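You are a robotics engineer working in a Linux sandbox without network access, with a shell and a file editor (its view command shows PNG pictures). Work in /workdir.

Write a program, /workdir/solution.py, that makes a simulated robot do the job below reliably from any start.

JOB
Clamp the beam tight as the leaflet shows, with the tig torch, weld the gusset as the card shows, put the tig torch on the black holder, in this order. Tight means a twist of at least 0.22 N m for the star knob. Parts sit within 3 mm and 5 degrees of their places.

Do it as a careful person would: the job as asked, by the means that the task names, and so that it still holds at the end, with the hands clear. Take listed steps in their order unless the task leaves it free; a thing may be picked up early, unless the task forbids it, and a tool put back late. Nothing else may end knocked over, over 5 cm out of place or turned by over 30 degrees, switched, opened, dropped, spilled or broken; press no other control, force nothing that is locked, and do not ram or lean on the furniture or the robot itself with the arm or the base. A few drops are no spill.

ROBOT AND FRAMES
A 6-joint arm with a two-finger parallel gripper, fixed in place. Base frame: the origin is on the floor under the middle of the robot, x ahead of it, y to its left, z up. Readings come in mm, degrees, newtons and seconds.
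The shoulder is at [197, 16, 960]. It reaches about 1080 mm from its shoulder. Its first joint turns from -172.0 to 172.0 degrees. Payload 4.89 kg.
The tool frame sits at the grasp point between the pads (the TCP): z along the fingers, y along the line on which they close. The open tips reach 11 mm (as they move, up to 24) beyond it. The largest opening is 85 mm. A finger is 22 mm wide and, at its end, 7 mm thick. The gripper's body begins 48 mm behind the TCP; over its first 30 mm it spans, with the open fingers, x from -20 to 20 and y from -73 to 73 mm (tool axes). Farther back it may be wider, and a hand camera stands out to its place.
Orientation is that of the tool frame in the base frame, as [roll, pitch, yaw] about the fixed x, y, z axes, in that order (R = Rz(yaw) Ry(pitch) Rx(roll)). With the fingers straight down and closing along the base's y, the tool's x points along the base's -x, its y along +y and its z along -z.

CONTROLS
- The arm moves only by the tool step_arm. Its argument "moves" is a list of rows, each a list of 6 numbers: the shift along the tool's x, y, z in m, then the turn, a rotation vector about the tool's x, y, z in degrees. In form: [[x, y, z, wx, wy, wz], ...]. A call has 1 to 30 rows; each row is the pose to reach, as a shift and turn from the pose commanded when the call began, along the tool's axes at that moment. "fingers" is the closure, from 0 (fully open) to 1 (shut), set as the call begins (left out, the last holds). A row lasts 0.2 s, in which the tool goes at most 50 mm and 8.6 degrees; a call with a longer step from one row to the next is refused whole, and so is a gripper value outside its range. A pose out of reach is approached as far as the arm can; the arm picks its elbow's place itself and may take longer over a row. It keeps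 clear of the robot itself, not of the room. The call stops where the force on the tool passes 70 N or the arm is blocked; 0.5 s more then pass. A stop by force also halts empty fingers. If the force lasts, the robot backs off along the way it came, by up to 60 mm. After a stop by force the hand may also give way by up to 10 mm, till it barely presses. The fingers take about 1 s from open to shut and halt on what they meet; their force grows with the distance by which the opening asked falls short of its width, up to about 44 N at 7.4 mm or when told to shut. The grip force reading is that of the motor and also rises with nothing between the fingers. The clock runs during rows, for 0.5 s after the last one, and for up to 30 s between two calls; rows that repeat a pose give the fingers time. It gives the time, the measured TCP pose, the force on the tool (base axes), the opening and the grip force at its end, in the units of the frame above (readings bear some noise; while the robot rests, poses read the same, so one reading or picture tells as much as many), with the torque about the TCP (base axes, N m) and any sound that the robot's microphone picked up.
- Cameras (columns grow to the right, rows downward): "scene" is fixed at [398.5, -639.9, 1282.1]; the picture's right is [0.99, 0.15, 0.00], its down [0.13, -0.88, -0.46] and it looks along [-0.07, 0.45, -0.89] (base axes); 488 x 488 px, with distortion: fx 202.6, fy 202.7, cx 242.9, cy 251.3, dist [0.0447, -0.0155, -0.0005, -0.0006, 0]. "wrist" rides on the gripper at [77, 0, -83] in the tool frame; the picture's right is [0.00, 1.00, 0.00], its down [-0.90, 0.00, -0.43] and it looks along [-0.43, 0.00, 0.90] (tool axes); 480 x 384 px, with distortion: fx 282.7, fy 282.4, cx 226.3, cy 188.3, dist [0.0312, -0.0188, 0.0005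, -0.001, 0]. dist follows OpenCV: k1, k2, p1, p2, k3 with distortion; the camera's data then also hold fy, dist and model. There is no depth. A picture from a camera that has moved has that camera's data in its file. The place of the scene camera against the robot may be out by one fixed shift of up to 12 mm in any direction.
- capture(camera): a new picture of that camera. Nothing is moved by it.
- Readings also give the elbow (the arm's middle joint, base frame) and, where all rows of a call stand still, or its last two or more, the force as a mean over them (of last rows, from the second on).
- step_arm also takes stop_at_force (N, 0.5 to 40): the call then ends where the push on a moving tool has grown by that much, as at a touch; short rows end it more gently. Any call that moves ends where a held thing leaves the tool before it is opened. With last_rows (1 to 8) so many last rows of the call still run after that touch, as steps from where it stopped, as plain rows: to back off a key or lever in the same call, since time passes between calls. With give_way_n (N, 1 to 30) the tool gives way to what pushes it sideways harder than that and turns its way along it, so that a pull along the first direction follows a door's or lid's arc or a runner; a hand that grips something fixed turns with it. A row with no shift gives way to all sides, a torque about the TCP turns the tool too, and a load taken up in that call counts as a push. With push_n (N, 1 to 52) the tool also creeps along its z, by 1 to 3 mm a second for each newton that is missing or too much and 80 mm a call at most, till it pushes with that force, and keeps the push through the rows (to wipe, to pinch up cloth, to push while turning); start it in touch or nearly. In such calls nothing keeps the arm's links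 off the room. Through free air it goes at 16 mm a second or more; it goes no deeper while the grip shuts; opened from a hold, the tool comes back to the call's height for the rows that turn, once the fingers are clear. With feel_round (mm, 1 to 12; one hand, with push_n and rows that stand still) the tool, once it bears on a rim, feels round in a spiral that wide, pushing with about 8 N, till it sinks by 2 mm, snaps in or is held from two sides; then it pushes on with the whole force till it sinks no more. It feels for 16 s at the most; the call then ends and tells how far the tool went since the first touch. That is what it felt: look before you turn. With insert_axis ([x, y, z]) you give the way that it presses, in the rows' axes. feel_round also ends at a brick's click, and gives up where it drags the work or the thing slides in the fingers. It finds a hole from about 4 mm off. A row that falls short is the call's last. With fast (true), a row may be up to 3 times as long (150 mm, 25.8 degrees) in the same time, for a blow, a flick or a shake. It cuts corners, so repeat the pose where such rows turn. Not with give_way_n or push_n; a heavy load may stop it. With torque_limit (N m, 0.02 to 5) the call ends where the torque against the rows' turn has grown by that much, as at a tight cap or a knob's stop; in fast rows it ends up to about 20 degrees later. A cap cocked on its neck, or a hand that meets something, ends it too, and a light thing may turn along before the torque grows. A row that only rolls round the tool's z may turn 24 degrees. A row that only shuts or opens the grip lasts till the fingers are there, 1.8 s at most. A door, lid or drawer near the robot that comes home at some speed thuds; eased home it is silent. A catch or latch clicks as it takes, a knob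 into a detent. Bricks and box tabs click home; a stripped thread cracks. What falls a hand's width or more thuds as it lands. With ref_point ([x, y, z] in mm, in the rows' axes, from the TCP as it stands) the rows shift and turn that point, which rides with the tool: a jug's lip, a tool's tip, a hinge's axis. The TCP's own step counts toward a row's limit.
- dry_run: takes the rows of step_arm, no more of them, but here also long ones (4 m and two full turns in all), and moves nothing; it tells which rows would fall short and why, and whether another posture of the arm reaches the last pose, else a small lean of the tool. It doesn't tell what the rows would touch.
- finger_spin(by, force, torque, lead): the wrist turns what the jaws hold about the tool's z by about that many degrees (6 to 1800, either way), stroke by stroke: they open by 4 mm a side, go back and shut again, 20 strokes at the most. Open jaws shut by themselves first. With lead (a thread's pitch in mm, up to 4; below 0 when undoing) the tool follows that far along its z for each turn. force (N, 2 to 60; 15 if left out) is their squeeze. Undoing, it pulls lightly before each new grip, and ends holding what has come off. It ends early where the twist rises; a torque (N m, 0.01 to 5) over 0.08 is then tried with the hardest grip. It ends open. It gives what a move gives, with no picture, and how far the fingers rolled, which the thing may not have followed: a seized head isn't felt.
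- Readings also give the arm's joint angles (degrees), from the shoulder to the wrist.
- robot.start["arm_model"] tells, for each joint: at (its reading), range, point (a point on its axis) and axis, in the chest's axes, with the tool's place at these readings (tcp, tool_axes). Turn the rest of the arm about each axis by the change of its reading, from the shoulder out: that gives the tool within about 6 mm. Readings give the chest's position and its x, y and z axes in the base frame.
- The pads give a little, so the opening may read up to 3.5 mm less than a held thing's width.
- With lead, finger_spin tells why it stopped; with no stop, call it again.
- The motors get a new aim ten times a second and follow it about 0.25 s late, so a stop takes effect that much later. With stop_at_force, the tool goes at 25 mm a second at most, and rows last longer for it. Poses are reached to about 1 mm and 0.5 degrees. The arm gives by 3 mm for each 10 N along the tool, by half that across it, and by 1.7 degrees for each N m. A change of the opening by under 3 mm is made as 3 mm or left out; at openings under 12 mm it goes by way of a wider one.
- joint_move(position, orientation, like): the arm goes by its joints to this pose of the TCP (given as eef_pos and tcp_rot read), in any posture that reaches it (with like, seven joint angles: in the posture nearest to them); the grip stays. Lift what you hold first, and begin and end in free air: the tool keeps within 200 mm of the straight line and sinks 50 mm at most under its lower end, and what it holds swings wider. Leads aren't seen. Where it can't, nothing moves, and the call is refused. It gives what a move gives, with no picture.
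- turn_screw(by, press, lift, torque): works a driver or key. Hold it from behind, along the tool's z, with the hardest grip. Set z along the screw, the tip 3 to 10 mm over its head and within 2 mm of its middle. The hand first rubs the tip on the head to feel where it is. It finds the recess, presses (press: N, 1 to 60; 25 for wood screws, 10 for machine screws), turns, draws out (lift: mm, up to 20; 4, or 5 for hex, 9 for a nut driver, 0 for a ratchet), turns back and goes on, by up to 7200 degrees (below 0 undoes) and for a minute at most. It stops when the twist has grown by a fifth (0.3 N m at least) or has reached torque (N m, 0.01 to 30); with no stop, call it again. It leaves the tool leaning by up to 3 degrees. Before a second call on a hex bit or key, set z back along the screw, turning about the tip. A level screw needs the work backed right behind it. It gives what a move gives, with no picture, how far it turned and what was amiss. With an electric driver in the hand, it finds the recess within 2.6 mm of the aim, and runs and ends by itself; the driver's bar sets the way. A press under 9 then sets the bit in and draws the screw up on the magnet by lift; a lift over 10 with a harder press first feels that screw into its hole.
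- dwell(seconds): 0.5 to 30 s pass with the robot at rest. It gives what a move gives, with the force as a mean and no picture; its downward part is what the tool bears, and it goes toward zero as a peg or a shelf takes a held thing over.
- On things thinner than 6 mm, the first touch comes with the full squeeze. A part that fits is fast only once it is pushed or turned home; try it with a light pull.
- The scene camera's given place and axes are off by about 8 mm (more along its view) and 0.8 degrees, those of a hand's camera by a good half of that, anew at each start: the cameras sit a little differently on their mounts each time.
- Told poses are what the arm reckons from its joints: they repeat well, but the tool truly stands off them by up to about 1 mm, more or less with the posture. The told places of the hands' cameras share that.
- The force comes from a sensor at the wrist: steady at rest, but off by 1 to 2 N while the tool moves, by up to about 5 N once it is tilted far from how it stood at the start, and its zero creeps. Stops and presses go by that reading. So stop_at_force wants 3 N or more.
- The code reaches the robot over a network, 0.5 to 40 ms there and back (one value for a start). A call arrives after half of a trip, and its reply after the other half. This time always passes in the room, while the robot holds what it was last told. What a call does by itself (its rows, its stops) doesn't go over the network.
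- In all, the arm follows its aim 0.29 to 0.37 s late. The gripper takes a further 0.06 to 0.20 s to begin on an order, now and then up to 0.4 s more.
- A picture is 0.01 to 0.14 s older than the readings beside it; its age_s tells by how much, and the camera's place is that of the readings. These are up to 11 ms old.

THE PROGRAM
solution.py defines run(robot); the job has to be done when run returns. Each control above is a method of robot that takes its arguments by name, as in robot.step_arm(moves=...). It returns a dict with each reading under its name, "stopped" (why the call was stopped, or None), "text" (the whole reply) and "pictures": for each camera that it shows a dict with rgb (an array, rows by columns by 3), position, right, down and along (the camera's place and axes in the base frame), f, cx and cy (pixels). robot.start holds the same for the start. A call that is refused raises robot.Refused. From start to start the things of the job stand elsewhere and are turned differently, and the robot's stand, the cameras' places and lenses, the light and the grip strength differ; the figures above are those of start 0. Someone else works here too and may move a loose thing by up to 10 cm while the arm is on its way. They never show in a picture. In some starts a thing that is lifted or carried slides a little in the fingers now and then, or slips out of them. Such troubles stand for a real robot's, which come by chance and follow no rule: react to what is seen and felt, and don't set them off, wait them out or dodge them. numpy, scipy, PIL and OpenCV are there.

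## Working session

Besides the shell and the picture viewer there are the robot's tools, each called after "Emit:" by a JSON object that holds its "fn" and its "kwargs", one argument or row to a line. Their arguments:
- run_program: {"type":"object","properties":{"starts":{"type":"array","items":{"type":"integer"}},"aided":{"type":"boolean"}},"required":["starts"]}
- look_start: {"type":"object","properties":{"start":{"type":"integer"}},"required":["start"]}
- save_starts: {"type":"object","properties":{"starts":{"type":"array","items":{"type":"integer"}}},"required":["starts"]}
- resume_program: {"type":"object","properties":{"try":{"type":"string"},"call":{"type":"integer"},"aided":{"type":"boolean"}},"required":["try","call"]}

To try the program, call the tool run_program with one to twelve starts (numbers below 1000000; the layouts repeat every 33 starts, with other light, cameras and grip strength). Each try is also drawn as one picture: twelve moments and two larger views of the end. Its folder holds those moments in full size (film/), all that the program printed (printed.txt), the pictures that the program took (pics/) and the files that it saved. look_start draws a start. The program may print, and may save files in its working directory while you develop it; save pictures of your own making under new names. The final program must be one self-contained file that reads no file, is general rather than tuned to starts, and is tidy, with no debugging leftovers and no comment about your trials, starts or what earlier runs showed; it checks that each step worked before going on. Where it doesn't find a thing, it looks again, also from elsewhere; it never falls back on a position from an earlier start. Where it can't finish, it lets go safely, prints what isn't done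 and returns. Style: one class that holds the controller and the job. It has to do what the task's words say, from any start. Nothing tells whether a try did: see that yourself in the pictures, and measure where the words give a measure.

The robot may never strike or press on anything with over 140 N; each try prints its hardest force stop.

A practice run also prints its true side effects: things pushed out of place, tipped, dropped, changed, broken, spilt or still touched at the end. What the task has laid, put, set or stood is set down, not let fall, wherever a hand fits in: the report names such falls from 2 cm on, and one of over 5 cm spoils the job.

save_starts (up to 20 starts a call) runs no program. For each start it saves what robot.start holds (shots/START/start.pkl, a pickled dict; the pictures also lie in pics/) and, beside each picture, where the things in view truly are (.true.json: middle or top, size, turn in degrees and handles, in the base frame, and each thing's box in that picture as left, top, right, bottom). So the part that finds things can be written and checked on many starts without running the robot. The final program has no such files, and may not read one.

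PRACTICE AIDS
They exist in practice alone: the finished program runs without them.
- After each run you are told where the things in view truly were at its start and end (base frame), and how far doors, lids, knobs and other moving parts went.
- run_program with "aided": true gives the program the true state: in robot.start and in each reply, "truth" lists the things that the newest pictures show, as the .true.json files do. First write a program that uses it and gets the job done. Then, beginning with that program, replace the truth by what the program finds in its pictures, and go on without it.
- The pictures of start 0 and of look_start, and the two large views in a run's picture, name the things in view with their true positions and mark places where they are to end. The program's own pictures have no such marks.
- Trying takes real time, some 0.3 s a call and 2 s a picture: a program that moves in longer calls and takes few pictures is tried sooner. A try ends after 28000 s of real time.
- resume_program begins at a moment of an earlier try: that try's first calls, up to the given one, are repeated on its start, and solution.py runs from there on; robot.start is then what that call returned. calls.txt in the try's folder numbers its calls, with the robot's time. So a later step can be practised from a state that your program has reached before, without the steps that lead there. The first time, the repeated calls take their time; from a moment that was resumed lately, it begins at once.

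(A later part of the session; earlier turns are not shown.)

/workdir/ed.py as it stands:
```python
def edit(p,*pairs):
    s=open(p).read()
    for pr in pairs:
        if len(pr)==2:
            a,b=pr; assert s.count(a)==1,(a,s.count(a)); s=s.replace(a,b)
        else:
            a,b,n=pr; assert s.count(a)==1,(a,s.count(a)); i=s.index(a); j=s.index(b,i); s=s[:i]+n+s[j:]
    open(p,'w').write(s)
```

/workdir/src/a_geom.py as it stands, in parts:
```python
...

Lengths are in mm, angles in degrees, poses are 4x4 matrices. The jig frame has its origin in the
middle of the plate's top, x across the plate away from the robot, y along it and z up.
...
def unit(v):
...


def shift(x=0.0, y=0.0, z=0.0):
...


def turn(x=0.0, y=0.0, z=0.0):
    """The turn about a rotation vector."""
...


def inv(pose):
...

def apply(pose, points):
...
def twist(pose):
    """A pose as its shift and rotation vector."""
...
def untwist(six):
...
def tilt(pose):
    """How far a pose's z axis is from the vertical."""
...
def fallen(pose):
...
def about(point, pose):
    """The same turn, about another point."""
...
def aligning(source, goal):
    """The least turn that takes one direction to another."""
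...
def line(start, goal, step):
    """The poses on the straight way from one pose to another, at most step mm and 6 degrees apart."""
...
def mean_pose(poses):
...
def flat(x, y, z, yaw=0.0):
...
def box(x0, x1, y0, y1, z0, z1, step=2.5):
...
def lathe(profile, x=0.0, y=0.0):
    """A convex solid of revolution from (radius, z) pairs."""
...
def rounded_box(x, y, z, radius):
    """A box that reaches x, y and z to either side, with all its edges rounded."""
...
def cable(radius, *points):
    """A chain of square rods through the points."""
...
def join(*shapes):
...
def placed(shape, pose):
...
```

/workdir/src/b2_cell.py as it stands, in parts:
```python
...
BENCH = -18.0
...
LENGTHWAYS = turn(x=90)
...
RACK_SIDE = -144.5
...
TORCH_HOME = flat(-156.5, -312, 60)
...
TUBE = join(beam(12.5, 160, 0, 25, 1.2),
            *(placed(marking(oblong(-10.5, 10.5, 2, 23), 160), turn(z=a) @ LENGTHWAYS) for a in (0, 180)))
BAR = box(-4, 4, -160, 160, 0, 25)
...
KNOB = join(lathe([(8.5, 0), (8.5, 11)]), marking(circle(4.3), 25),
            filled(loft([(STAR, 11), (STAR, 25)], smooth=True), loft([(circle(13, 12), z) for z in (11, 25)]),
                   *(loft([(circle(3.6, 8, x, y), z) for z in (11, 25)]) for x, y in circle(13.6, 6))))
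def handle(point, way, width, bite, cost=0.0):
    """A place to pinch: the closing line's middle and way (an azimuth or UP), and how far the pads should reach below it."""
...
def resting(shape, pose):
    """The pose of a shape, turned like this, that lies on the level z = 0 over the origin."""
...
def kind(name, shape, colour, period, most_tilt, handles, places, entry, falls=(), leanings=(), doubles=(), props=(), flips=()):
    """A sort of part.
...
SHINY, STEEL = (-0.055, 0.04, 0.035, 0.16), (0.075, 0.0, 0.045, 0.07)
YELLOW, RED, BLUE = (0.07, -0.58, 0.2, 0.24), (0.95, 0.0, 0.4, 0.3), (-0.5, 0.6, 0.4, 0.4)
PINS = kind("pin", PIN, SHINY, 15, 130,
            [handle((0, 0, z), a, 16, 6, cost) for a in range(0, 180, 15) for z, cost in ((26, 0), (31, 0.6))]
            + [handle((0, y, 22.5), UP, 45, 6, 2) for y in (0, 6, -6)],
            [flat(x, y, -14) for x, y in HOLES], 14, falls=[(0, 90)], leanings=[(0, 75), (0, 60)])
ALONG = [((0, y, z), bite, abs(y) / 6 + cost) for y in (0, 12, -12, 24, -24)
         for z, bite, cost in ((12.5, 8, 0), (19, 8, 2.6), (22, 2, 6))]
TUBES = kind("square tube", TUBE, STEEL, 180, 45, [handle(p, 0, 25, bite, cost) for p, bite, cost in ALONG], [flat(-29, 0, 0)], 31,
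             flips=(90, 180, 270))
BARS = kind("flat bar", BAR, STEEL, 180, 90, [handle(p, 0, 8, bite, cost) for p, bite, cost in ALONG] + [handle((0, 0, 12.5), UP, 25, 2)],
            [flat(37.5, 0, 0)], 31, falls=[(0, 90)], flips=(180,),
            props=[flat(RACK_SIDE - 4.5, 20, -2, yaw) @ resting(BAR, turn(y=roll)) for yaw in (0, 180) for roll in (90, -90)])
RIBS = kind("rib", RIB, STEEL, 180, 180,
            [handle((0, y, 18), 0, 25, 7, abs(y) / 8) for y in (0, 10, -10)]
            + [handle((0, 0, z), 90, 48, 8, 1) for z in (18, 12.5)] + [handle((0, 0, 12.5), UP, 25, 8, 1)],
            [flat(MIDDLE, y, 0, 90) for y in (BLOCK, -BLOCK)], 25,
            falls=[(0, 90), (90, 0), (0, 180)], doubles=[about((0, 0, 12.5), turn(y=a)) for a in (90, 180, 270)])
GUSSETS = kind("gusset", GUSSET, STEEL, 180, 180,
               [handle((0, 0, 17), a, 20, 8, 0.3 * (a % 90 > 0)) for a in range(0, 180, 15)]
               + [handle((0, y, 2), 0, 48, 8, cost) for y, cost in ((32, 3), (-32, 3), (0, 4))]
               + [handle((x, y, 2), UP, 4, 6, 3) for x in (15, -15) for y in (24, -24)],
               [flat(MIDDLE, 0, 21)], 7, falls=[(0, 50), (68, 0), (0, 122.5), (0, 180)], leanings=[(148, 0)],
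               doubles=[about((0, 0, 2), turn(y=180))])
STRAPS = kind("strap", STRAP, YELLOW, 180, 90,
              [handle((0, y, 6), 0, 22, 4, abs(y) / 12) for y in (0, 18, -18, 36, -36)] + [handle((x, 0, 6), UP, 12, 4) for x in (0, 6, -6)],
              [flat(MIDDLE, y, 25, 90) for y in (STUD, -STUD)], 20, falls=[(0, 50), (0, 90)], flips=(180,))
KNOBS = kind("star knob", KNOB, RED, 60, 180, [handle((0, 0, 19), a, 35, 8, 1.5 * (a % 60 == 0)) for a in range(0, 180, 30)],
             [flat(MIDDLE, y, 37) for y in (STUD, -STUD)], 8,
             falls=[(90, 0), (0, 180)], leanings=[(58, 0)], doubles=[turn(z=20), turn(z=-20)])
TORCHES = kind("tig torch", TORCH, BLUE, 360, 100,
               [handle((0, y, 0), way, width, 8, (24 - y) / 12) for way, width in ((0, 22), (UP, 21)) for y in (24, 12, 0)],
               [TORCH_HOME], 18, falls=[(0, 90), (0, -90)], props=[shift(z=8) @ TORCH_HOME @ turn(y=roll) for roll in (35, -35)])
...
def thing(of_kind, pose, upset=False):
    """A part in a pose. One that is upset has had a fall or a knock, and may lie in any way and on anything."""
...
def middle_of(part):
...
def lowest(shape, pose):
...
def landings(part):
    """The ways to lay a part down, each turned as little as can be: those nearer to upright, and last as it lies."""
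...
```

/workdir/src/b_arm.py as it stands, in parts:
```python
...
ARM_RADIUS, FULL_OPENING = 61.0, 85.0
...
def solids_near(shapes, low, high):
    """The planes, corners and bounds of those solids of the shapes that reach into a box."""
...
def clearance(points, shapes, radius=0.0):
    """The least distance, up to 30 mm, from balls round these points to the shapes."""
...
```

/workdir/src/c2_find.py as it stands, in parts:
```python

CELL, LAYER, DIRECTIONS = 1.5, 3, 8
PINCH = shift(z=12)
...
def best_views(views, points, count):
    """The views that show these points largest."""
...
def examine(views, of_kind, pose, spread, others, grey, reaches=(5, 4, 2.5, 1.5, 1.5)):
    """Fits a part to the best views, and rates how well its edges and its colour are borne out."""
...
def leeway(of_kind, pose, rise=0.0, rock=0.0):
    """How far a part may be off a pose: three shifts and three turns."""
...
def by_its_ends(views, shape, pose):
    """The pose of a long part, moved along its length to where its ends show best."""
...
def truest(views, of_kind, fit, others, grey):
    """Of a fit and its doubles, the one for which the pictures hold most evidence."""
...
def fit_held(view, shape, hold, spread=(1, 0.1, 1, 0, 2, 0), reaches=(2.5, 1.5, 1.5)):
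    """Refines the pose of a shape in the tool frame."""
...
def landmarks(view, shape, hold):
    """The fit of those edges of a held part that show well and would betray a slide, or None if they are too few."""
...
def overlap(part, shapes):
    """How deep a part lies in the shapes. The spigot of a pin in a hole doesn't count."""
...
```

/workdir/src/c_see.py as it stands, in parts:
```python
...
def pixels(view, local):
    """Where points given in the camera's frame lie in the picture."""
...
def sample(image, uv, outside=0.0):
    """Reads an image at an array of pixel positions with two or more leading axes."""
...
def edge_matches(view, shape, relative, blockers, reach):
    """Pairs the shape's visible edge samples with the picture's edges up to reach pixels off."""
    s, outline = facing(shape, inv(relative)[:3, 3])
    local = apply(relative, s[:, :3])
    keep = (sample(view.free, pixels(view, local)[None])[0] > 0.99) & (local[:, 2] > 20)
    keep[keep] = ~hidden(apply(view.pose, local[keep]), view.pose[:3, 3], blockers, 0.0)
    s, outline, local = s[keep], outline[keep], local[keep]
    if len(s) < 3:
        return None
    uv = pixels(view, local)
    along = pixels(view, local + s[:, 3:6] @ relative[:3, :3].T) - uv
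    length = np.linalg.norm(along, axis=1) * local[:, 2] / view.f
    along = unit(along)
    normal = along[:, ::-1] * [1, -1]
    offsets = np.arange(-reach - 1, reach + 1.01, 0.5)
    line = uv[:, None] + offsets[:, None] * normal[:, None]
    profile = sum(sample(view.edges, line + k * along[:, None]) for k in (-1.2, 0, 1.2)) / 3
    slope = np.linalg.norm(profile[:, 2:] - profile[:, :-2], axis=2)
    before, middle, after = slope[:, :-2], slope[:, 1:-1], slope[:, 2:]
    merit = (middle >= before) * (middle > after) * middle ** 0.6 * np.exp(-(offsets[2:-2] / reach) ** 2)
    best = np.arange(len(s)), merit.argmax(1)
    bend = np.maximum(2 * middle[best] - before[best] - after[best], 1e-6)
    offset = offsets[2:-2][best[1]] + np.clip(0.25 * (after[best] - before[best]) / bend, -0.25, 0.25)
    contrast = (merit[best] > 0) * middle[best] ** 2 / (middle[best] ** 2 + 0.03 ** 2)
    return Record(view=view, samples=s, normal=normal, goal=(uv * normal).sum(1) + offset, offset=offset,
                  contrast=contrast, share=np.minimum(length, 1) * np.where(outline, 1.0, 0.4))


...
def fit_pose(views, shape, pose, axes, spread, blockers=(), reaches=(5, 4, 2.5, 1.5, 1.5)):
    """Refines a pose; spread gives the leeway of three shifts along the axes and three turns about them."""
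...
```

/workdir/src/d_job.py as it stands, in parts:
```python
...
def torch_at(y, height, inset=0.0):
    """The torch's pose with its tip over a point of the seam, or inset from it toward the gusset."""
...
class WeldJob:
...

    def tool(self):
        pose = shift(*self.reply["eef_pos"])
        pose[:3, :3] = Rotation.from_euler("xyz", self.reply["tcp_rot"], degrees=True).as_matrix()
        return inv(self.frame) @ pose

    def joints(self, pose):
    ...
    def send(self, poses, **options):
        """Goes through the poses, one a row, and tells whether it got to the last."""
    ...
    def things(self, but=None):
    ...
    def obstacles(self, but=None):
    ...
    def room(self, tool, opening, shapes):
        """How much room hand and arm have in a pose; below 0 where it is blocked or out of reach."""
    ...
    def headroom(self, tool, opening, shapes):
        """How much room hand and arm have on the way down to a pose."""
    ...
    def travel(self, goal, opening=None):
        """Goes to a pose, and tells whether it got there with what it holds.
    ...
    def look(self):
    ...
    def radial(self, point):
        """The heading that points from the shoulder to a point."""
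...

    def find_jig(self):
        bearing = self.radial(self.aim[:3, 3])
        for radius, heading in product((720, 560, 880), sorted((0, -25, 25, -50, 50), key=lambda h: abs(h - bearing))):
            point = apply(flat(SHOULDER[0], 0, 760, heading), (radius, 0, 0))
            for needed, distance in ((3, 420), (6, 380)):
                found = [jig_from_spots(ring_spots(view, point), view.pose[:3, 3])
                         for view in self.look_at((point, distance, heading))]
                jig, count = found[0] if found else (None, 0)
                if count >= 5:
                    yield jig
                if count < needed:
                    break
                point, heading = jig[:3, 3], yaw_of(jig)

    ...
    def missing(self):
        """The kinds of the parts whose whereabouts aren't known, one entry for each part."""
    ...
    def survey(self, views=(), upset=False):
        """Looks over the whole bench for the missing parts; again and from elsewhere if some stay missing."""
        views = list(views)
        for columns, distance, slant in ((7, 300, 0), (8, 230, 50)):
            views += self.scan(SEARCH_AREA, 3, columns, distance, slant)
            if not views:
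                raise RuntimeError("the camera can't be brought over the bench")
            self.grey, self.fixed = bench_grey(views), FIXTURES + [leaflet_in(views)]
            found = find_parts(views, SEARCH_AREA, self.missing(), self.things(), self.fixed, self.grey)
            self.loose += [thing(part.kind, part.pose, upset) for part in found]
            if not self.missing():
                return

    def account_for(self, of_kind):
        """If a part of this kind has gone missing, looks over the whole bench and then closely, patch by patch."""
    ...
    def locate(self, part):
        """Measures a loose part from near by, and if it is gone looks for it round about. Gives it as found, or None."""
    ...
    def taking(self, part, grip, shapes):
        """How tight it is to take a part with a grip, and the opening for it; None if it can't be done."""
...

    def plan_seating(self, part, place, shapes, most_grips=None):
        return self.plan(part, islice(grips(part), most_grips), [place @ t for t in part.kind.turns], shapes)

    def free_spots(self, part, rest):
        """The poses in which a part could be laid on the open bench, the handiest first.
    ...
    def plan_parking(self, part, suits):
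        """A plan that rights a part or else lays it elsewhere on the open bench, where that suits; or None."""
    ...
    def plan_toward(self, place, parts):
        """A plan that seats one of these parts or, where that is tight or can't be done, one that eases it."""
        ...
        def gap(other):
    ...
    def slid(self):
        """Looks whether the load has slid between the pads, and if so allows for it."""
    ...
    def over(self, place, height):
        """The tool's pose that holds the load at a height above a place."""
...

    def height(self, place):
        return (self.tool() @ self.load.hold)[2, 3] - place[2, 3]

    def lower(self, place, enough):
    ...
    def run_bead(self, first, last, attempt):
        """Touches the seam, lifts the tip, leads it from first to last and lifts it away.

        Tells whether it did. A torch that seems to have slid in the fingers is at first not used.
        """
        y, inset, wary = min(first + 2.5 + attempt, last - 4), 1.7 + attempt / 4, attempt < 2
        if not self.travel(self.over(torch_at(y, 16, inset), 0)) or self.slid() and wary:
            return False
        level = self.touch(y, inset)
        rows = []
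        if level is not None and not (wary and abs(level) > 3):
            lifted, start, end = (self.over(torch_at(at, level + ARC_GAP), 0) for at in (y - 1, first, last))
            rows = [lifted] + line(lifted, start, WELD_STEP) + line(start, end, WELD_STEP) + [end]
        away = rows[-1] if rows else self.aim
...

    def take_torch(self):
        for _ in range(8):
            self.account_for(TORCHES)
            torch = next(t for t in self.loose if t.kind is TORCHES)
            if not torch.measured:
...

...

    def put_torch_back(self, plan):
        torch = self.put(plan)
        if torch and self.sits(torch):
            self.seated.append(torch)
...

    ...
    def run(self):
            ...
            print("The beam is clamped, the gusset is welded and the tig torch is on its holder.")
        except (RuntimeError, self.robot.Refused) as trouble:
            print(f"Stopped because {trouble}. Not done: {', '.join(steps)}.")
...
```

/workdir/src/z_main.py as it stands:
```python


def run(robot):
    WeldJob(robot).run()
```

```bash
cd /workdir && export OMP_NUM_THREADS=1 && rm -rf src_bak5 && cp -r src src_bak5 && cat > e23.py <<'EOF'
R={}
R['a_geom.py']={183:None,184:'''    rod = lambda way: box(-radius, radius, -radius, radius, -2, np.linalg.norm(way) + 2, 99)
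    return join(*(placed(rod(way), shift(*start) @ aligning(UP, unit(way)))
                  for start, way in zip(points, np.diff(points, axis=0))))'''}
R['b_arm.py']={94:'''            outside = (planes[:, :3] @ columns[:, near] - planes[:, 3:]).max(0)
            least = min(least, np.maximum(outside, gap[near]).min() - radius)'''}
R['b2_cell.py']={
40:'''WELDER = join(box(246, 520, -441, -301, BENCH, 186), box(255, 520, -390, -352, 186, 240),''',
41:'''              box(226, 246, -428, -388, 75, 115), *(box(223, 246, y - 14, y + 14, 9, 37) for y in (-332, -408)))''',
44:'''TORCH_LEAD = join(cable(7, (-156.5, -400, 60), (-156.5, -440, 52), (-153, -473, 28),
                        (-125, -508, -3), (-85, -539, -15), (10, -555, -15)),''',
45:'''                  cable(7, (228, -408, 23), (190, -413, 16), (150, -429, -8),
                        (134, -452, -15), (155, -485, -15), (250, -487, -15)))''',
52:'''    rounded_box(11, 61, 10.5, 4),
    *(placed(lathe(p), LENGTHWAYS) for p in ([(6.5, -84), (6.5, -61)], [(6, 61), (6, 74)])),''',
72:'''    """A place to pinch: the closing line's middle and way (an azimuth or UP), and the pads' reach below it."""''',
84:'''def kind(name, shape, colour, period, most_tilt, handles, places, entry,
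         falls=(), leanings=(), doubles=(), props=(), flips=()):''',
95:'''    return Record(name=name, shape=shape, colour=colour, period=period, most_tilt=most_tilt, handles=handles,
                  places=places, entry=entry, props=props, doubles=doubles, middle=middle,''',
96:'''                  rests=rests, landings=rests[:1 + len(falls)], turns=[turn(z=a) for a in range(0, 360, period)],''',
97:'''                  flips=[about(middle, turn(y=a)) for a in (0, *flips)], reach=np.ptp(corners, axis=0).max() / 2,''',
110:'''TUBES = kind("square tube", TUBE, STEEL, 180, 45, [handle(p, 0, 25, bite, cost) for p, bite, cost in ALONG],''',
111:'''             [flat(-29, 0, 0)], 31, flips=(90, 180, 270))''',
112:'''BARS = kind("flat bar", BAR, STEEL, 180, 90,
            [handle(p, 0, 8, bite, cost) for p, bite, cost in ALONG] + [handle((0, 0, 12.5), UP, 25, 2)],''',
114:'''            props=[flat(RACK_SIDE - 4.5, 20, -2, yaw) @ resting(BAR, turn(y=roll))
                   for yaw in (0, 180) for roll in (90, -90)])''',
127:'''              [handle((0, y, 6), 0, 22, 4, abs(y) / 12) for y in (0, 18, -18, 36, -36)]
              + [handle((x, 0, 6), UP, 12, 4) for x in (0, 6, -6)],''',
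129:'''KNOBS = kind("star knob", KNOB, RED, 60, 180,
             [handle((0, 0, 19), a, 35, 8, 1.5 * (a % 60 == 0)) for a in range(0, 180, 30)],''',
133:'''               [handle((0, y, 0), way, width, 8, (24 - y) / 12)
                for way, width in ((0, 22), (UP, 21)) for y in (24, 12, 0)],''',
134:'''               [TORCH_HOME], 18, falls=[(0, 90), (0, -90)],
               props=[shift(z=8) @ TORCH_HOME @ turn(y=roll) for roll in (35, -35)])''',
186:'''        turned = (turn(z=np.degrees(np.arctan2(s[1, 0] - s[0, 1], s[0, 0] + s[1, 1]))) @ pose for s, pose in spins)
        poses.append(min(turned, key=angle))''',
211:'''    pinches = [(h, level, h.cost + (4 + 3 * slope if level else 10 * slope ** 2))
               for h, slope in pinches for level in (False, True)''',
213:'''    choices = product(pinches, (0, 180), np.arange(-60, 61, lean_step), (0, 2, 4, 6), skews)
    ways = [(h, flip, lean, h.bite - less, skew, level, cost + 0.4 * less + (lean / 30) ** 2 + abs(skew) / 8)''',
214:'''            for (h, level, cost), flip, lean, less, skew in choices''',
}
R['c_see.py']={111:'''            uvs = [pixels(m.view, apply(locate(m.view, numbers), m.samples[:, :3])) for m in found]''',
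112:'''            return np.concatenate([(uv * m.normal).sum(1) - m.goal for uv, m in zip(uvs, found)])'''}
R['c2_find.py']={
131:'''    chosen = best_views(views, inner, 5 - len(pieces)).union(*(best_views(views, p, 3) for p in pieces))
    views, reach = [views[k] for k in chosen], of_kind.reach + 70''',
132:'''    blockers = [planes for planes, _, _ in solids_near(others, middle - reach, middle + reach)]''',
151:'''    spots = [apply(pose, [(0, y - 20, 12), (0, y + 20, 12)]) for y in (-160, 160)]
    views = [views[k] for spot in spots for k in best_views(views, spot, 3)]''',
152:'''    fits = [fit_pose(views, ends, pose @ shift(y=y), pose, [0, 4, 0, 0, 0, 0], reaches=(4, 2, 1.5))
            for y in range(-24, 25, 6)]''',
163:'''        slid = by_its_ends(views, of_kind.shape, level.pose)
        level = examine(views, of_kind, slid, leeway(of_kind, pose, 1.0), others, grey)''',
170:'''        level = examine(views, of_kind, shift(z=-hover) @ level.pose, leeway(of_kind, pose), others, grey, (2, 1.5))''',
177:'''    fits = [examine(views, of_kind, fit.pose @ double, leeway(of_kind, fit.pose), others, grey, (3, 1.5, 1.5))
            for double in of_kind.doubles]''',
209:'''        hold = shift(*way) @ about(PINCH[:3, 3], turn(y=swing)) @ marks.hold
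        fit = fit_held(view, marks.shape, hold, reaches=(5, 3, 1.5, 1.5))''',
211:'''        doubt = 0.003 * abs(change[:3] @ down) + 0.025 * abs(change[:3] @ across) + 0.018 * abs(change[4]) ** 0.5
        merit = fit.support - doubt''',
216:'''    if best.support > 0.3 and moved > 2:
        return untwist(twist(best.hold @ inv(marks.hold)) * [1, 0, 1, 0, 1, 0])
    return None''',
253:'''    plainest_first = TORCHES, STRAPS, KNOBS, GUSSETS, TUBES, BARS, RIBS, PINS
    for of_kind, upright in product(plainest_first, (False,) if anywhere else (True, False)):''',
267:'''            sunk = max(overlap(thing(of_kind, fit.pose), fixtures) - 3, 0)
            fit.merit = fit.merit * fit.seen / (fit.seen + 12) - 0.1 * sunk''',
280:None,281:None,282:'''            if missing and fit.merit > 0.4 and borne and apart_from_others:''',
283:'''                if anywhere:
                    part = thing(of_kind, truest(clean, of_kind, fit, blockers, grey).pose, upset=True)
                found.append(part)''',
286:None}
R['d_job.py']={
121:'''        poses = (shift(*inward * k) @ about(pose[:3, 3], untwist(righting * share)) @ pose
                 for share in (0, 0.3, 1) for k in range(12))''',
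140:'''            return all(self.room(p, self.opening, shapes) > margin and clearance(apply(p, carried), shapes) > 2 * margin
                       for p in poses)''',
182:'''                      pose=told @ self.correction, tool=told @ inv(mean_pose(self.mounts[:40])),
                      opening=self.reply["width"])''',
200:'''            reachable = -52 < slant < 45 and self.joints(shift(z=30) @ pose) is not None
            if reachable and self.room(pose, FULL_OPENING, shapes) > 20:''',
253:'''        xs, ys = (lo + (np.arange(n) + 0.5) / n * (hi - lo)
                  for lo, hi, n in zip(area[::2], area[1::2], (rows, columns)))''',
289:'''        sides = [(self.radial(middle) + side, lean) for side, lean in ((-70, -12), (70, -12), (0, -20), (0, 35))]
        sides = sides[:count]''',
302:'''        """Takes more pictures round a point and finds a part there: unless it is upset, first on the bench."""''',
311:'''        """Measures a loose part from near by, or if it is gone looks round about. Gives it as found, or None."""''',
324:'''            unmoved = np.linalg.norm(middle_of(found) - middle) < 4
            found.measured = part.measured + 1 if unmoved else int(near_by and not doubtful)''',
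373:'''                rolling = abs(roll) + abs(q[5]) + abs(q[5] - roll)
                cost = grip.cost + grip.taking[0] + (tilt(tool) / 30) ** 2 + rolling / 900''',
421:'''            others = [t.body for t in self.things(but=part)]
            props = [pose for pose in part.kind.props if overlap(thing(part.kind, pose), others) < -12]''',
468:'''                    rooms = (self.room(pose, 0, shapes) for pose in line(tool, end, 10))
                    if self.headroom(end, 0, shapes) > 3 and all(room > 3 for room in rooms):''',
503:'''            wanted = stray.kind is of_kind
            plan = self.plan_toward(place, [stray]) if wanted else self.plan_parking(stray, lambda *_: True)''',
512:'''        if not self.load:
            return False
        if abs(self.reply["width"] - self.load.width) < 5 and "left the tool" not in self.reply["text"]:''',
519:'''        landed = (t for t in falling if lowest(of_kind.shape, t.pose) < BENCH + 2 or overlap(t, self.obstacles()) > 0)
        self.loose.append(next(landed))''',
533:'''            follow = still_there and not (part.kind.long or fallen(part.pose))
            tool = fit.pose @ inv(part.pose) @ grip.tool if follow else grip.tool''',
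540:'''                    hold = shift(x, 0, z) @ grip.hold
                    self.load = Record(kind=part.kind, hold=hold, width=self.reply["width"])''',
541:'''                    self.load.marks = None if part.kind.long else landmarks(self.look(), part.kind.shape, hold)''',
558:'''                goal = shift(*(plan.end - plan.start)[:3, 3]) @ self.aim
                self.send(line(self.aim, goal, 4), push_n=9, stop_at_force=20)''',
645:'''        spots = chain([TORCH_HOME] * (part.kind is TORCHES),
                      *(islice(self.free_spots(part, rest), 200) for rest in landings(part)[::-1]))''',
646:'''        plans = (self.plan(part, [grip], [shift(z=lift) @ spot], self.obstacles(), parking=True)
                 for spot in spots for lift in (0, 5, 10))''',
673:'''            poses = [shift(z=z) @ part.pose @ turn(z=yaw) for z in (0, 3, 6) for yaw in (0, 20, 40)]''',
674:'''            fits = [examine([view], KNOBS, pose, [0.4, 0.4, 2, 0, 0, 10], self.fixed, self.grey) for pose in poses]
            fit = max(fits, key=lambda f: f.support)''',
699:'''            delicate = plan.part.kind.long or plan.part.upset or fallen(plan.part.pose) or plan.cost > 1.5
            if delicate and not plan.part.measured:''',
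728:'''        """A grip with which the torch reaches the whole seam and the holder; if it can be, camera toward the head."""''',
}
for f,d in R.items():
    L=open('src_bak5/'+f).read().split('\n')
    for n in sorted(d,reverse=True):
        L[n-1:n]=[] if d[n] is None else [d[n]]
    open('src/'+f,'w').write('\n'.join(L))
EOF
python3 e23.py && diff -r src_bak5 src | grep -v "^---" | cut -c1-175 | head -330
```

```text
diff -r src_bak5/a_geom.py src/a_geom.py
183,184c183,185
<     return join(*(placed(box(-radius, radius, -radius, radius, -2, np.linalg.norm(way) + 2, 99), shift(*a) @ aligning(UP, unit(way)))
<                   for a, way in zip(points, np.diff(points, axis=0))))
>     rod = lambda way: box(-radius, radius, -radius, radius, -2, np.linalg.norm(way) + 2, 99)
>     return join(*(placed(rod(way), shift(*start) @ aligning(UP, unit(way)))
>                   for start, way in zip(points, np.diff(points, axis=0))))
diff -r src_bak5/b2_cell.py src/b2_cell.py
40,41c40,41
< WELDER = join(box(246, 520, -441, -301, BENCH, 186), box(255, 520, -390, -352, 186, 240), box(226, 246, -428, -388, 75, 115),
<               *(box(223, 246, y - 14, y + 14, 9, 37) for y in (-332, -408)))
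> WELDER = join(box(246, 520, -441, -301, BENCH, 186), box(255, 520, -390, -352, 186, 240),
>               box(226, 246, -428, -388, 75, 115), *(box(223, 246, y - 14, y + 14, 9, 37) for y in (-332, -408)))
44,45c44,47
< TORCH_LEAD = join(cable(7, (-156.5, -400, 60), (-156.5, -440, 52), (-153, -473, 28), (-125, -508, -3), (-85, -539, -15), (10, -555, -15)),
<                   cable(7, (228, -408, 23), (190, -413, 16), (150, -429, -8), (134, -452, -15), (155, -485, -15), (250, -487, -15)))
> TORCH_LEAD = join(cable(7, (-156.5, -400, 60), (-156.5, -440, 52), (-153, -473, 28),
>                         (-125, -508, -3), (-85, -539, -15), (10, -555, -15)),
>                   cable(7, (228, -408, 23), (190, -413, 16), (150, -429, -8),
>                         (134, -452, -15), (155, -485, -15), (250, -487, -15)))
52c54,55
<     rounded_box(11, 61, 10.5, 4), *(placed(lathe(p), LENGTHWAYS) for p in ([(6.5, -84), (6.5, -61)], [(6, 61), (6, 74)])),
>     rounded_box(11, 61, 10.5, 4),
>     *(placed(lathe(p), LENGTHWAYS) for p in ([(6.5, -84), (6.5, -61)], [(6, 61), (6, 74)])),
72c75
<     """A place to pinch: the closing line's middle and way (an azimuth or UP), and how far the pads should reach below it."""
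>     """A place to pinch: the closing line's middle and way (an azimuth or UP), and the pads' reach below it."""
84c87,88
< def kind(name, shape, colour, period, most_tilt, handles, places, entry, falls=(), leanings=(), doubles=(), props=(), flips=()):
> def kind(name, shape, colour, period, most_tilt, handles, places, entry,
>          falls=(), leanings=(), doubles=(), props=(), flips=()):
95,97c99,102
<     return Record(name=name, shape=shape, colour=colour, period=period, turns=[turn(z=a) for a in range(0, 360, period)],
<                   most_tilt=most_tilt, handles=handles, places=places, entry=entry, props=props, rests=rests, landings=rests[:1 + len(falls)],
<                   doubles=doubles, flips=[about(middle, turn(y=a)) for a in (0, *flips)], middle=middle, reach=np.ptp(corners, axis=0).max() / 2,
>     return Record(name=name, shape=shape, colour=colour, period=period, most_tilt=most_tilt, handles=handles,
>                   places=places, entry=entry, props=props, doubles=doubles, middle=middle,
>                   rests=rests, landings=rests[:1 + len(falls)], turns=[turn(z=a) for a in range(0, 360, period)],
>                   flips=[about(middle, turn(y=a)) for a in (0, *flips)], reach=np.ptp(corners, axis=0).max() / 2,
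110,112c115,118
< TUBES = kind("square tube", TUBE, STEEL, 180, 45, [handle(p, 0, 25, bite, cost) for p, bite, cost in ALONG], [flat(-29, 0, 0)], 31,
<              flips=(90, 180, 270))
< BARS = kind("flat bar", BAR, STEEL, 180, 90, [handle(p, 0, 8, bite, cost) for p, bite, cost in ALONG] + [handle((0, 0, 12.5), UP, 25, 2)],
> TUBES = kind("square tube", TUBE, STEEL, 180, 45, [handle(p, 0, 25, bite, cost) for p, bite, cost in ALONG],
>              [flat(-29, 0, 0)], 31, flips=(90, 180, 270))
> BARS = kind("flat bar", BAR, STEEL, 180, 90,
>             [handle(p, 0, 8, bite, cost) for p, bite, cost in ALONG] + [handle((0, 0, 12.5), UP, 25, 2)],
114c120,121
<             props=[flat(RACK_SIDE - 4.5, 20, -2, yaw) @ resting(BAR, turn(y=roll)) for yaw in (0, 180) for roll in (90, -90)])
>             props=[flat(RACK_SIDE - 4.5, 20, -2, yaw) @ resting(BAR, turn(y=roll))
>                    for yaw in (0, 180) for roll in (90, -90)])
127c134,135
<               [handle((0, y, 6), 0, 22, 4, abs(y) / 12) for y in (0, 18, -18, 36, -36)] + [handle((x, 0, 6), UP, 12, 4) for x in (0, 6, -6)],
>               [handle((0, y, 6), 0, 22, 4, abs(y) / 12) for y in (0, 18, -18, 36, -36)]
>               + [handle((x, 0, 6), UP, 12, 4) for x in (0, 6, -6)],
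129c137,138
< KNOBS = kind("star knob", KNOB, RED, 60, 180, [handle((0, 0, 19), a, 35, 8, 1.5 * (a % 60 == 0)) for a in range(0, 180, 30)],
> KNOBS = kind("star knob", KNOB, RED, 60, 180,
>              [handle((0, 0, 19), a, 35, 8, 1.5 * (a % 60 == 0)) for a in range(0, 180, 30)],
133,134c142,145
<                [handle((0, y, 0), way, width, 8, (24 - y) / 12) for way, width in ((0, 22), (UP, 21)) for y in (24, 12, 0)],
<                [TORCH_HOME], 18, falls=[(0, 90), (0, -90)], props=[shift(z=8) @ TORCH_HOME @ turn(y=roll) for roll in (35, -35)])
>                [handle((0, y, 0), way, width, 8, (24 - y) / 12)
>                 for way, width in ((0, 22), (UP, 21)) for y in (24, 12, 0)],
>                [TORCH_HOME], 18, falls=[(0, 90), (0, -90)],
>                props=[shift(z=8) @ TORCH_HOME @ turn(y=roll) for roll in (35, -35)])
186c197,198
<         poses.append(min((turn(z=np.degrees(np.arctan2(s[1, 0] - s[0, 1], s[0, 0] + s[1, 1]))) @ pose for s, pose in spins), key=angle))
>         turned = (turn(z=np.degrees(np.arctan2(s[1, 0] - s[0, 1], s[0, 0] + s[1, 1]))) @ pose for s, pose in spins)
>         poses.append(min(turned, key=angle))
211c223,224
<     pinches = [(h, level, h.cost + (4 + 3 * slope if level else 10 * slope ** 2)) for h, slope in pinches for level in (False, True)
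>     pinches = [(h, level, h.cost + (4 + 3 * slope if level else 10 * slope ** 2))
>                for h, slope in pinches for level in (False, True)
212a226
>     choices = product(pinches, (0, 180), np.arange(-60, 61, lean_step), (0, 2, 4, 6), skews)
214c228
<             for (h, level, cost), flip, lean, less, skew in product(pinches, (0, 180), np.arange(-60, 61, lean_step), (0, 2, 4, 6), skews)
>             for (h, level, cost), flip, lean, less, skew in choices
diff -r src_bak5/b_arm.py src/b_arm.py
94c94,95
<             least = min(least, np.maximum((planes[:, :3] @ columns[:, near] - planes[:, 3:]).max(0), gap[near]).min() - radius)
>             outside = (planes[:, :3] @ columns[:, near] - planes[:, 3:]).max(0)
>             least = min(least, np.maximum(outside, gap[near]).min() - radius)
diff -r src_bak5/c2_find.py src/c2_find.py
131,132c131,133
<     views = [views[k] for k in best_views(views, inner, 5 - len(pieces)).union(*(best_views(views, p, 3) for p in pieces))]
<     blockers = [planes for planes, _, _ in solids_near(others, middle - of_kind.reach - 70, middle + of_kind.reach + 70)]
>     chosen = best_views(views, inner, 5 - len(pieces)).union(*(best_views(views, p, 3) for p in pieces))
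>     views, reach = [views[k] for k in chosen], of_kind.reach + 70
>     blockers = [planes for planes, _, _ in solids_near(others, middle - reach, middle + reach)]
151,152c152,155
<     views = [views[k] for y in (-160, 160) for k in best_views(views, apply(pose, [(0, y - 20, 12), (0, y + 20, 12)]), 3)]
<     fits = [fit_pose(views, ends, pose @ shift(y=y), pose, [0, 4, 0, 0, 0, 0], reaches=(4, 2, 1.5)) for y in range(-24, 25, 6)]
>     spots = [apply(pose, [(0, y - 20, 12), (0, y + 20, 12)]) for y in (-160, 160)]
>     views = [views[k] for spot in spots for k in best_views(views, spot, 3)]
>     fits = [fit_pose(views, ends, pose @ shift(y=y), pose, [0, 4, 0, 0, 0, 0], reaches=(4, 2, 1.5))
>             for y in range(-24, 25, 6)]
163c166,167
<         level = examine(views, of_kind, by_its_ends(views, of_kind.shape, level.pose), leeway(of_kind, pose, 1.0), others, grey)
>         slid = by_its_ends(views, of_kind.shape, level.pose)
>         level = examine(views, of_kind, slid, leeway(of_kind, pose, 1.0), others, grey)
170c174
<         level = examine(views, of_kind, shift(z=-hover) @ level.pose, leeway(of_kind, pose), others, grey, reaches=(2, 1.5))
>         level = examine(views, of_kind, shift(z=-hover) @ level.pose, leeway(of_kind, pose), others, grey, (2, 1.5))
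177c181,182
<     fits = [examine(views, of_kind, fit.pose @ double, leeway(of_kind, fit.pose), others, grey, (3, 1.5, 1.5)) for double in of_kind.doubles]
>     fits = [examine(views, of_kind, fit.pose @ double, leeway(of_kind, fit.pose), others, grey, (3, 1.5, 1.5))
>             for double in of_kind.doubles]
209c214,215
<         fit = fit_held(view, marks.shape, shift(*way) @ about(PINCH[:3, 3], turn(y=swing)) @ marks.hold, reaches=(5, 3, 1.5, 1.5))
>         hold = shift(*way) @ about(PINCH[:3, 3], turn(y=swing)) @ marks.hold
>         fit = fit_held(view, marks.shape, hold, reaches=(5, 3, 1.5, 1.5))
211c217,218
<         merit = fit.support - 0.003 * abs(change[:3] @ down) - 0.025 * abs(change[:3] @ across) - 0.018 * abs(change[4]) ** 0.5
>         doubt = 0.003 * abs(change[:3] @ down) + 0.025 * abs(change[:3] @ across) + 0.018 * abs(change[4]) ** 0.5
>         merit = fit.support - doubt
216c223,225
<     return untwist(twist(best.hold @ inv(marks.hold)) * [1, 0, 1, 0, 1, 0]) if best.support > 0.3 and moved > 2 else None
>     if best.support > 0.3 and moved > 2:
>         return untwist(twist(best.hold @ inv(marks.hold)) * [1, 0, 1, 0, 1, 0])
>     return None
253c262,263
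<     for of_kind, upright in product((TORCHES, STRAPS, KNOBS, GUSSETS, TUBES, BARS, RIBS, PINS), (False,) if anywhere else (True, False)):
>     plainest_first = TORCHES, STRAPS, KNOBS, GUSSETS, TUBES, BARS, RIBS, PINS
>     for of_kind, upright in product(plainest_first, (False,) if anywhere else (True, False)):
267c277,278
<             fit.merit = fit.merit * fit.seen / (fit.seen + 12) - 0.1 * max(overlap(thing(of_kind, fit.pose), fixtures) - 3, 0)
>             sunk = max(overlap(thing(of_kind, fit.pose), fixtures) - 3, 0)
>             fit.merit = fit.merit * fit.seen / (fit.seen + 12) - 0.1 * sunk
280,283c291,294
<             good = missing and fit.merit > 0.4 and borne and apart_from_others
<             if DEBUG: DEBUG('   ', of_kind.name, apply(fit.pose, of_kind.middle).round(), round(np.degrees(np.arccos(np.clip(fit.pose[2, 2], -1, 1)))), round(yaw_of(fit.pose
<             if good:
<                 found.append(thing(of_kind, truest(clean, of_kind, fit, blockers, grey).pose, True) if anywhere else part)
>             if missing and fit.merit > 0.4 and borne and apart_from_others:
>                 if anywhere:
>                     part = thing(of_kind, truest(clean, of_kind, fit, blockers, grey).pose, upset=True)
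>                 found.append(part)
286d296
< DEBUG = None
diff -r src_bak5/c_see.py src/c_see.py
111,112c111,112
<             return np.concatenate([(pixels(m.view, apply(locate(m.view, numbers), m.samples[:, :3])) * m.normal).sum(1) - m.goal
<                                    for m in found])
>             uvs = [pixels(m.view, apply(locate(m.view, numbers), m.samples[:, :3])) for m in found]
>             return np.concatenate([(uv * m.normal).sum(1) - m.goal for uv, m in zip(uvs, found)])
diff -r src_bak5/d_job.py src/d_job.py
121c121,122
<         poses = (shift(*inward * k) @ about(pose[:3, 3], untwist(righting * share)) @ pose for share in (0, 0.3, 1) for k in range(12))
>         poses = (shift(*inward * k) @ about(pose[:3, 3], untwist(righting * share)) @ pose
>                  for share in (0, 0.3, 1) for k in range(12))
140c141,142
<             return all(self.room(p, self.opening, shapes) > margin and clearance(apply(p, carried), shapes) > 2 * margin for p in poses)
>             return all(self.room(p, self.opening, shapes) > margin and clearance(apply(p, carried), shapes) > 2 * margin
>                        for p in poses)
182c184,185
<                       pose=told @ self.correction, tool=told @ inv(mean_pose(self.mounts[:40])), opening=self.reply["width"])
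>                       pose=told @ self.correction, tool=told @ inv(mean_pose(self.mounts[:40])),
>                       opening=self.reply["width"])
200c203,204
<             if -52 < slant < 45 and self.joints(shift(z=30) @ pose) is not None and self.room(pose, FULL_OPENING, shapes) > 20:
>             reachable = -52 < slant < 45 and self.joints(shift(z=30) @ pose) is not None
>             if reachable and self.room(pose, FULL_OPENING, shapes) > 20:
253c257,258
<         xs, ys = (lo + (np.arange(n) + 0.5) / n * (hi - lo) for lo, hi, n in zip(area[::2], area[1::2], (rows, columns)))
>         xs, ys = (lo + (np.arange(n) + 0.5) / n * (hi - lo)
>                   for lo, hi, n in zip(area[::2], area[1::2], (rows, columns)))
289c294,295
<         sides = [(self.radial(middle) + side, lean) for side, lean in ((-70, -12), (70, -12), (0, -20), (0, 35))[:count]]
>         sides = [(self.radial(middle) + side, lean) for side, lean in ((-70, -12), (70, -12), (0, -20), (0, 35))]
>         sides = sides[:count]
302c308
<         """Takes more pictures round a point and finds a part there; one that isn't known to be upset first on the bench."""
>         """Takes more pictures round a point and finds a part there: unless it is upset, first on the bench."""
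311c317
<         """Measures a loose part from near by, and if it is gone looks for it round about. Gives it as found, or None."""
>         """Measures a loose part from near by, or if it is gone looks round about. Gives it as found, or None."""
324c330,331
<             found.measured = part.measured + 1 if np.linalg.norm(middle_of(found) - middle) < 4 else int(near_by and not doubtful)
>             unmoved = np.linalg.norm(middle_of(found) - middle) < 4
>             found.measured = part.measured + 1 if unmoved else int(near_by and not doubtful)
373c380,381
<                 cost = grip.cost + grip.taking[0] + (tilt(tool) / 30) ** 2 + (abs(roll) + abs(q[5]) + abs(q[5] - roll)) / 900
>                 rolling = abs(roll) + abs(q[5]) + abs(q[5] - roll)
>                 cost = grip.cost + grip.taking[0] + (tilt(tool) / 30) ** 2 + rolling / 900
421c429,430
<             props = [pose for pose in part.kind.props if overlap(thing(part.kind, pose), [t.body for t in self.things(but=part)]) < -12]
>             others = [t.body for t in self.things(but=part)]
>             props = [pose for pose in part.kind.props if overlap(thing(part.kind, pose), others) < -12]
468c477,478
<                     if self.headroom(end, 0, shapes) > 3 and all(self.room(p, 0, shapes) > 3 for p in line(tool, end, 10)):
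>                     rooms = (self.room(pose, 0, shapes) for pose in line(tool, end, 10))
>                     if self.headroom(end, 0, shapes) > 3 and all(room > 3 for room in rooms):
503c513,514
<             plan = self.plan_toward(place, [stray]) if stray.kind is of_kind else self.plan_parking(stray, lambda *_: True)
>             wanted = stray.kind is of_kind
>             plan = self.plan_toward(place, [stray]) if wanted else self.plan_parking(stray, lambda *_: True)
512c523,525
<         if not self.load or abs(self.reply["width"] - self.load.width) < 5 and "left the tool" not in self.reply["text"]:
>         if not self.load:
>             return False
>         if abs(self.reply["width"] - self.load.width) < 5 and "left the tool" not in self.reply["text"]:
519c532,533
<         self.loose.append(next(t for t in falling if lowest(of_kind.shape, t.pose) < BENCH + 2 or overlap(t, self.obstacles()) > 0))
>         landed = (t for t in falling if lowest(of_kind.shape, t.pose) < BENCH + 2 or overlap(t, self.obstacles()) > 0)
>         self.loose.append(next(landed))
533c547,548
<             tool = fit.pose @ inv(part.pose) @ grip.tool if still_there and not (part.kind.long or fallen(part.pose)) else grip.tool
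>             follow = still_there and not (part.kind.long or fallen(part.pose))
>             tool = fit.pose @ inv(part.pose) @ grip.tool if follow else grip.tool
540,541c555,557
<                     self.load = Record(kind=part.kind, hold=shift(x, 0, z) @ grip.hold, width=self.reply["width"])
<                     self.load.marks = None if part.kind.long else landmarks(self.look(), part.kind.shape, self.load.hold)
>                     hold = shift(x, 0, z) @ grip.hold
>                     self.load = Record(kind=part.kind, hold=hold, width=self.reply["width"])
>                     self.load.marks = None if part.kind.long else landmarks(self.look(), part.kind.shape, hold)
558c574,575
<                 self.send(line(self.aim, shift(*(plan.end - plan.start)[:3, 3]) @ self.aim, 4), push_n=9, stop_at_force=20)
>                 goal = shift(*(plan.end - plan.start)[:3, 3]) @ self.aim
>                 self.send(line(self.aim, goal, 4), push_n=9, stop_at_force=20)
645,646c662,665
<         spots = chain([TORCH_HOME] * (part.kind is TORCHES), *(islice(self.free_spots(part, rest), 200) for rest in landings(part)[::-1]))
<         plans = (self.plan(part, [grip], [shift(z=lift) @ spot], self.obstacles(), parking=True) for spot in spots for lift in (0, 5, 10))
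>         spots = chain([TORCH_HOME] * (part.kind is TORCHES),
>                       *(islice(self.free_spots(part, rest), 200) for rest in landings(part)[::-1]))
>         plans = (self.plan(part, [grip], [shift(z=lift) @ spot], self.obstacles(), parking=True)
>                  for spot in spots for lift in (0, 5, 10))
673,674c692,694
<             fit = max((examine([view], KNOBS, shift(z=z) @ part.pose @ turn(z=yaw), [0.4, 0.4, 2, 0, 0, 10], self.fixed, self.grey)
<                        for z in (0, 3, 6) for yaw in (0, 20, 40)), key=lambda f: f.support)
>             poses = [shift(z=z) @ part.pose @ turn(z=yaw) for z in (0, 3, 6) for yaw in (0, 20, 40)]
>             fits = [examine([view], KNOBS, pose, [0.4, 0.4, 2, 0, 0, 10], self.fixed, self.grey) for pose in poses]
>             fit = max(fits, key=lambda f: f.support)
699c719,720
<             if not plan.part.measured and (plan.part.kind.long or plan.part.upset or fallen(plan.part.pose) or plan.cost > 1.5):
>             delicate = plan.part.kind.long or plan.part.upset or fallen(plan.part.pose) or plan.cost > 1.5
>             if delicate and not plan.part.measured:
728c749
<         """A grip on the torch with which the arm reaches the whole seam and the holder, camera toward the head if it can."""
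>         """A grip with which the torch reaches the whole seam and the holder; if it can be, camera toward the head."""
```

```bash
cd /workdir && export OMP_NUM_THREADS=1 && cat > e24.py <<'EOF'
from ed import edit
edit('src/d_job.py',
('''        if not self.travel(self.over(torch_at(y, 16, inset), 0)) or self.slid() and wary:
            return False
''','''        for height in (40, 16):
            if not self.travel(self.over(torch_at(y, height, inset), 0)) or self.slid() and wary:
                return False
'''),
('except (RuntimeError, self.robot.Refused) as trouble:','except Exception as trouble:'),
('''    def find_jig(self):
''','''    def find_jig(self):
        """Looks round in front of the robot for the jig's yellow rings, and yields each pose that fits them."""
'''),
('''    def tool(self):
''','''    def tool(self):
        """The tool's pose as last measured."""
'''),
('''    def plan_seating(self, part, place, shapes, most_grips=None):
''','''    def plan_seating(self, part, place, shapes, most_grips=None):
        """A plan that takes a part straight to its place, or None."""
'''),
('''    def take_torch(self):
''','''    def take_torch(self):
        """Takes the torch from its holder, after laying it there if it is elsewhere. Gives the plan for its return."""
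'''),
('''    def put_torch_back(self, plan):
''','''    def put_torch_back(self, plan):
        """Lays the torch on its holder, and again if it doesn't sit there."""
'''),
('''    def height(self, place):
''','''    def height(self, place):
        """How far the load is above a place."""
'''),
('''            if not self.missing():
                return

    def account_for''','''            if not self.missing():
                return

    def account_for'''),
('''        sides = [(self.radial(middle) + side, lean) for side, lean in ((-70, -12), (70, -12), (0, -20), (0, 35))]
        sides = sides[:count]
''','''        angles = [(-70, -12), (70, -12), (0, -20), (0, 35)]
        sides = [(self.radial(middle) + side, lean) for side, lean in angles[:count]]
'''),
)
edit('src/c2_find.py',
('''CELL, LAYER, DIRECTIONS =''','''# -------------------------------------------------------------------------------- finding parts
# Maps of level slices suggest where a part may lie; a fit of its edges to the pictures decides.

CELL, LAYER, DIRECTIONS ='''),
)
edit('src/a_geom.py',
('''Lengths are in mm,''','''The hand camera finds the jig by its yellow rings and each part by its edges. Every move is planned round
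what has been found, made by touch and checked in a picture; a part that slips or is moved is looked for anew.

Lengths are in mm,'''))
EOF
python3 e24.py && ./mk.sh z_main.py && awk 'length>120' solution.py; wc solution.py; grep -n -i "debug\|start [0-9]\|trial\|earlier\|pickle\|open(" solution.py; cat > unused.py <<'EOF'
import ast,re
s=open('solution.py').read(); t=ast.parse(s)
names=[]
for n in t.body:
    if isinstance(n,(ast.FunctionDef,ast.ClassDef)): names.append(n.name)
    if isinstance(n,ast.ClassDef): names+=[m.name for m in n.body if isinstance(m,ast.FunctionDef)]
    if isinstance(n,ast.Assign): names+=[x.id for g in n.targets for x in ast.walk(g) if isinstance(x,ast.Name)]
    if isinstance(n,(ast.Import,ast.ImportFrom)): names+=[a.asname or a.name for a in n.names]
print([n for n in names if len(re.findall(r'\b'+n+r'\b',s))<2])
for f in ast.walk(t):
    if isinstance(f,ast.FunctionDef):
        st={x.id for x in ast.walk(f) if isinstance(x,ast.Name) and isinstance(x.ctx,ast.Store)}|{a.arg for a in f.args.args}
        ld={x.id for x in ast.walk(f) if isinstance(x,ast.Name) and isinstance(x.ctx,ast.Load)}
        if st-ld-{'_','self'}: print(f.name,st-ld-{'_','self'})
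        sh=(st&set(n.name for n in t.body if isinstance(n,ast.FunctionDef)))
        if sh: print('shadows',f.name,sh)
EOF
python3 unused.py; cat par.sh; head -30 t9.py
```

```text
  1925  12841 100030 solution.py
['__init__']
shadows edge_matches {'line'}
#!/bin/bash
(python3 $1 2 31 0 10 11 13 17 > /tmp/a.txt 2>&1 &  python3 $1 20 21 24 30 34 36 37 > /tmp/b.txt 2>&1; wait; cat /tmp/a.txt /tmp/b.txt)
from t7 import *
find_parts.__globals__['DEBUG']=print if len(sys.argv)==2 else None
out={}
for s in map(int,sys.argv[1:]):
    V=views_of(s,('cal','survey')); T=uniq(truth_of(s)); t0=time.time(); grey=bench_grey(V)
    F=find_parts(V,area,[k for k in KIT for _ in k.places],[thing(TORCHES,TORCH_HOME)],FIXTURES+[leaflet_in(V)],grey)
    o=[]
    for t in F:
        c=apply(t.pose,t.kind.middle); d=min([(c-u['p'] for u in T if u['name'] in NAMES and NAMES[u['name']][0] is t.kind)][0],key=np.linalg.norm)
        o.append(f'{t.kind.name[:3]} {np.linalg.norm(d):.1f}'+(f'/t{tilt(t.pose):.0f}' if tilt(t.pose)>1.5 else ''))
    print(s,leaflet_in(V).corners[0][[0,3],0].round(),len(F),' '.join(o),round(time.time()-t0),flush=True)
    pickle.dump([(t.kind.name,t.pose) for t in F],open(f'v/found{s}.pkl','wb'))
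```

```bash
cd /workdir && export OMP_NUM_THREADS=1 && python3 - <<'EOF'
from ed import edit
edit('src/c_see.py',('''    line = uv[:, None] + offsets[:, None] * normal[:, None]
    profile = sum(sample(view.edges, line + k''','''    crossing = uv[:, None] + offsets[:, None] * normal[:, None]
    profile = sum(sample(view.edges, crossing + k'''))
EOF
./mk.sh z_main.py && python3 unused.py && cat lg.py | head -20; (timeout 400 python3 t9.py 13 31 > /tmp/a.txt 2>&1 & (timeout 300 python3 tp.py 18 4 22; timeout 200 python3 t33.py runs/030_start132 runs/028_start131) > /tmp/b.txt 2>&1; wait; cat /tmp/a.txt /tmp/b.txt)
```

```text
['__init__']
from off import *
globals().update({k:v for k,v in load_src('a_geom','b_arm','b2_cell','c_see','c2_find','d_job').items() if k!='__name__'})
def view_of(e):
    p=e['pic']; v=Record(image=straightened(p),f=p['f'],centre=np.array([p['cx'],p['cy']]),pose=e['pose'],tool=e['tool'],opening=e['opening'],tag=e['tag'],call=e['call'],hold=e['hold'],truth=e['truth'],frame=e['frame'])
    v.edges=v.image; v.free=free_mask(v,4); return v
def logviews(run,pat=''):
    import re
    return [view_of(e) for e in pickle.load(open(f'/workdir/runs/{run}/log.pkl','rb')) if re.search(pat,e['tag'])]
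def rect(v,o,ex,ey,w,h,res,tick=10):
    X,Y=np.meshgrid(np.arange(0,w,res),np.arange(0,h,res)); P=np.array(o)+X[...,None]*np.array(ex)+Y[...,None]*np.array(ey)
    im=cv2.remap(v.image,project(v,P).astype(np.float32),None,cv2.INTER_CUBIC); im=(np.clip(im*0.8,0,1)**0.7*255).astype(np.uint8)[...,::-1].copy()
    for a in np.arange(0,w,tick):
        cv2.putText(im,f'{(np.array(o)+a*np.array(ex))@np.abs(ex):.0f}',(int(a/res),10),0,.33,(0,0,255),1)
        for b in np.arange(0,h,tick): cv2.circle(im,(int(a/res),int(b/res)),1,(0,255,0),-1)
    for b in np.arange(tick,h,tick): cv2.putText(im,f'{(np.array(o)+b*np.array(ey))@np.abs(ey):.0f}',(0,int(b/res)),0,.33,(0,0,255),1)
    return im
def draw(v,shape,pose,im,scale,off,col=(0,255,0)):
    rel=inv(v.pose)@pose; s=shape.samples; eye=inv(rel)[:3,3]
    a,b=(((eye-s[:,:3])*s[:,k:k+3]).sum(1)>0 for k in(6,9))
    s=s[(a!=b)|(a&b&(s[:,12]==0))]; s=s[~hidden(s[:,:3],eye,shape.solids)]
13 [211. 227.] 15 str 1.4 str 1.3 sta 1.7 sta 0.7 gus 0.9 squ 1.2 fla 1.2 rib 0.7 rib 1.0 pin 0.6 pin 1.3 pin 0.9 pin 0.4 pin 0.7 pin 0.8/t90 20
31 [251. 227.] 15 str 1.7 str 1.8 sta 1.3 sta 1.4 gus 1.9 squ 1.4 fla 1.6 rib 1.7 rib 1.3 pin 1.3 pin 1.8 pin 1.0 pin 1.2 pin 1.5 pin 1.1/t90 20
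18 19s  flat bar[-92. -33.] c7.5 l0/0 sk0 gap7.0 2s | strap[ -76. -277.] c2.2 l30/30 sk0 gap7.0 1s | PUSH strap[ 195. -345.] by [-52. -30.] l20 c5.1 12s
4 10s  PARK pin[114. 193.] c0.0 l0/0 sk0 gap7.0 1s | pin[-120.  350.] c6.6 l50/40 sk0 gap7.0 1s | strap[  45. -404.] c2.1 l30/30 sk0 gap7.0 1s | PUSH strap[-101. -213.] by [-20.  35.] l0 c3.2 3s | PARK star knob[ 133. -314.] c3.3 l35/35 sk0 gap7.0 1s
22 23s  PUSH strap[-102. -266.] by [ 40. -69.] l0 c4.6 18s | PARK strap[  98. -316.] c3.0 l20/20 sk15 gap10.3 0s
030_start132 228 pin slide [ 0.7 12.2  0.3] left [-1.7  0.2  1.8] 1 0
030_start132 232 pin slide [  4.1   1.2 -15. ] left [-0.1  0.2 -0.1] 5 5
030_start132 428 pin slide None left [ 0.  -1.2  3.1] 3 0
030_start132 536 strap slide [-0.   4.3 -0.4] left [ 1.  -0.2 -0.3] 0 0
028_start131 261 strap slide [-8.1  2.5 26.8] left [-0.7 -0.1  1.5] 26 27
34 0.3999607492895687
```

```bash
cd /workdir && cp solution.py final_v1.py && rm -rf src_bak6 && cp -r src src_bak6 && tail -5 solution.py
```

```text
        self.let_go()


def run(robot):
    WeldJob(robot).run()
```

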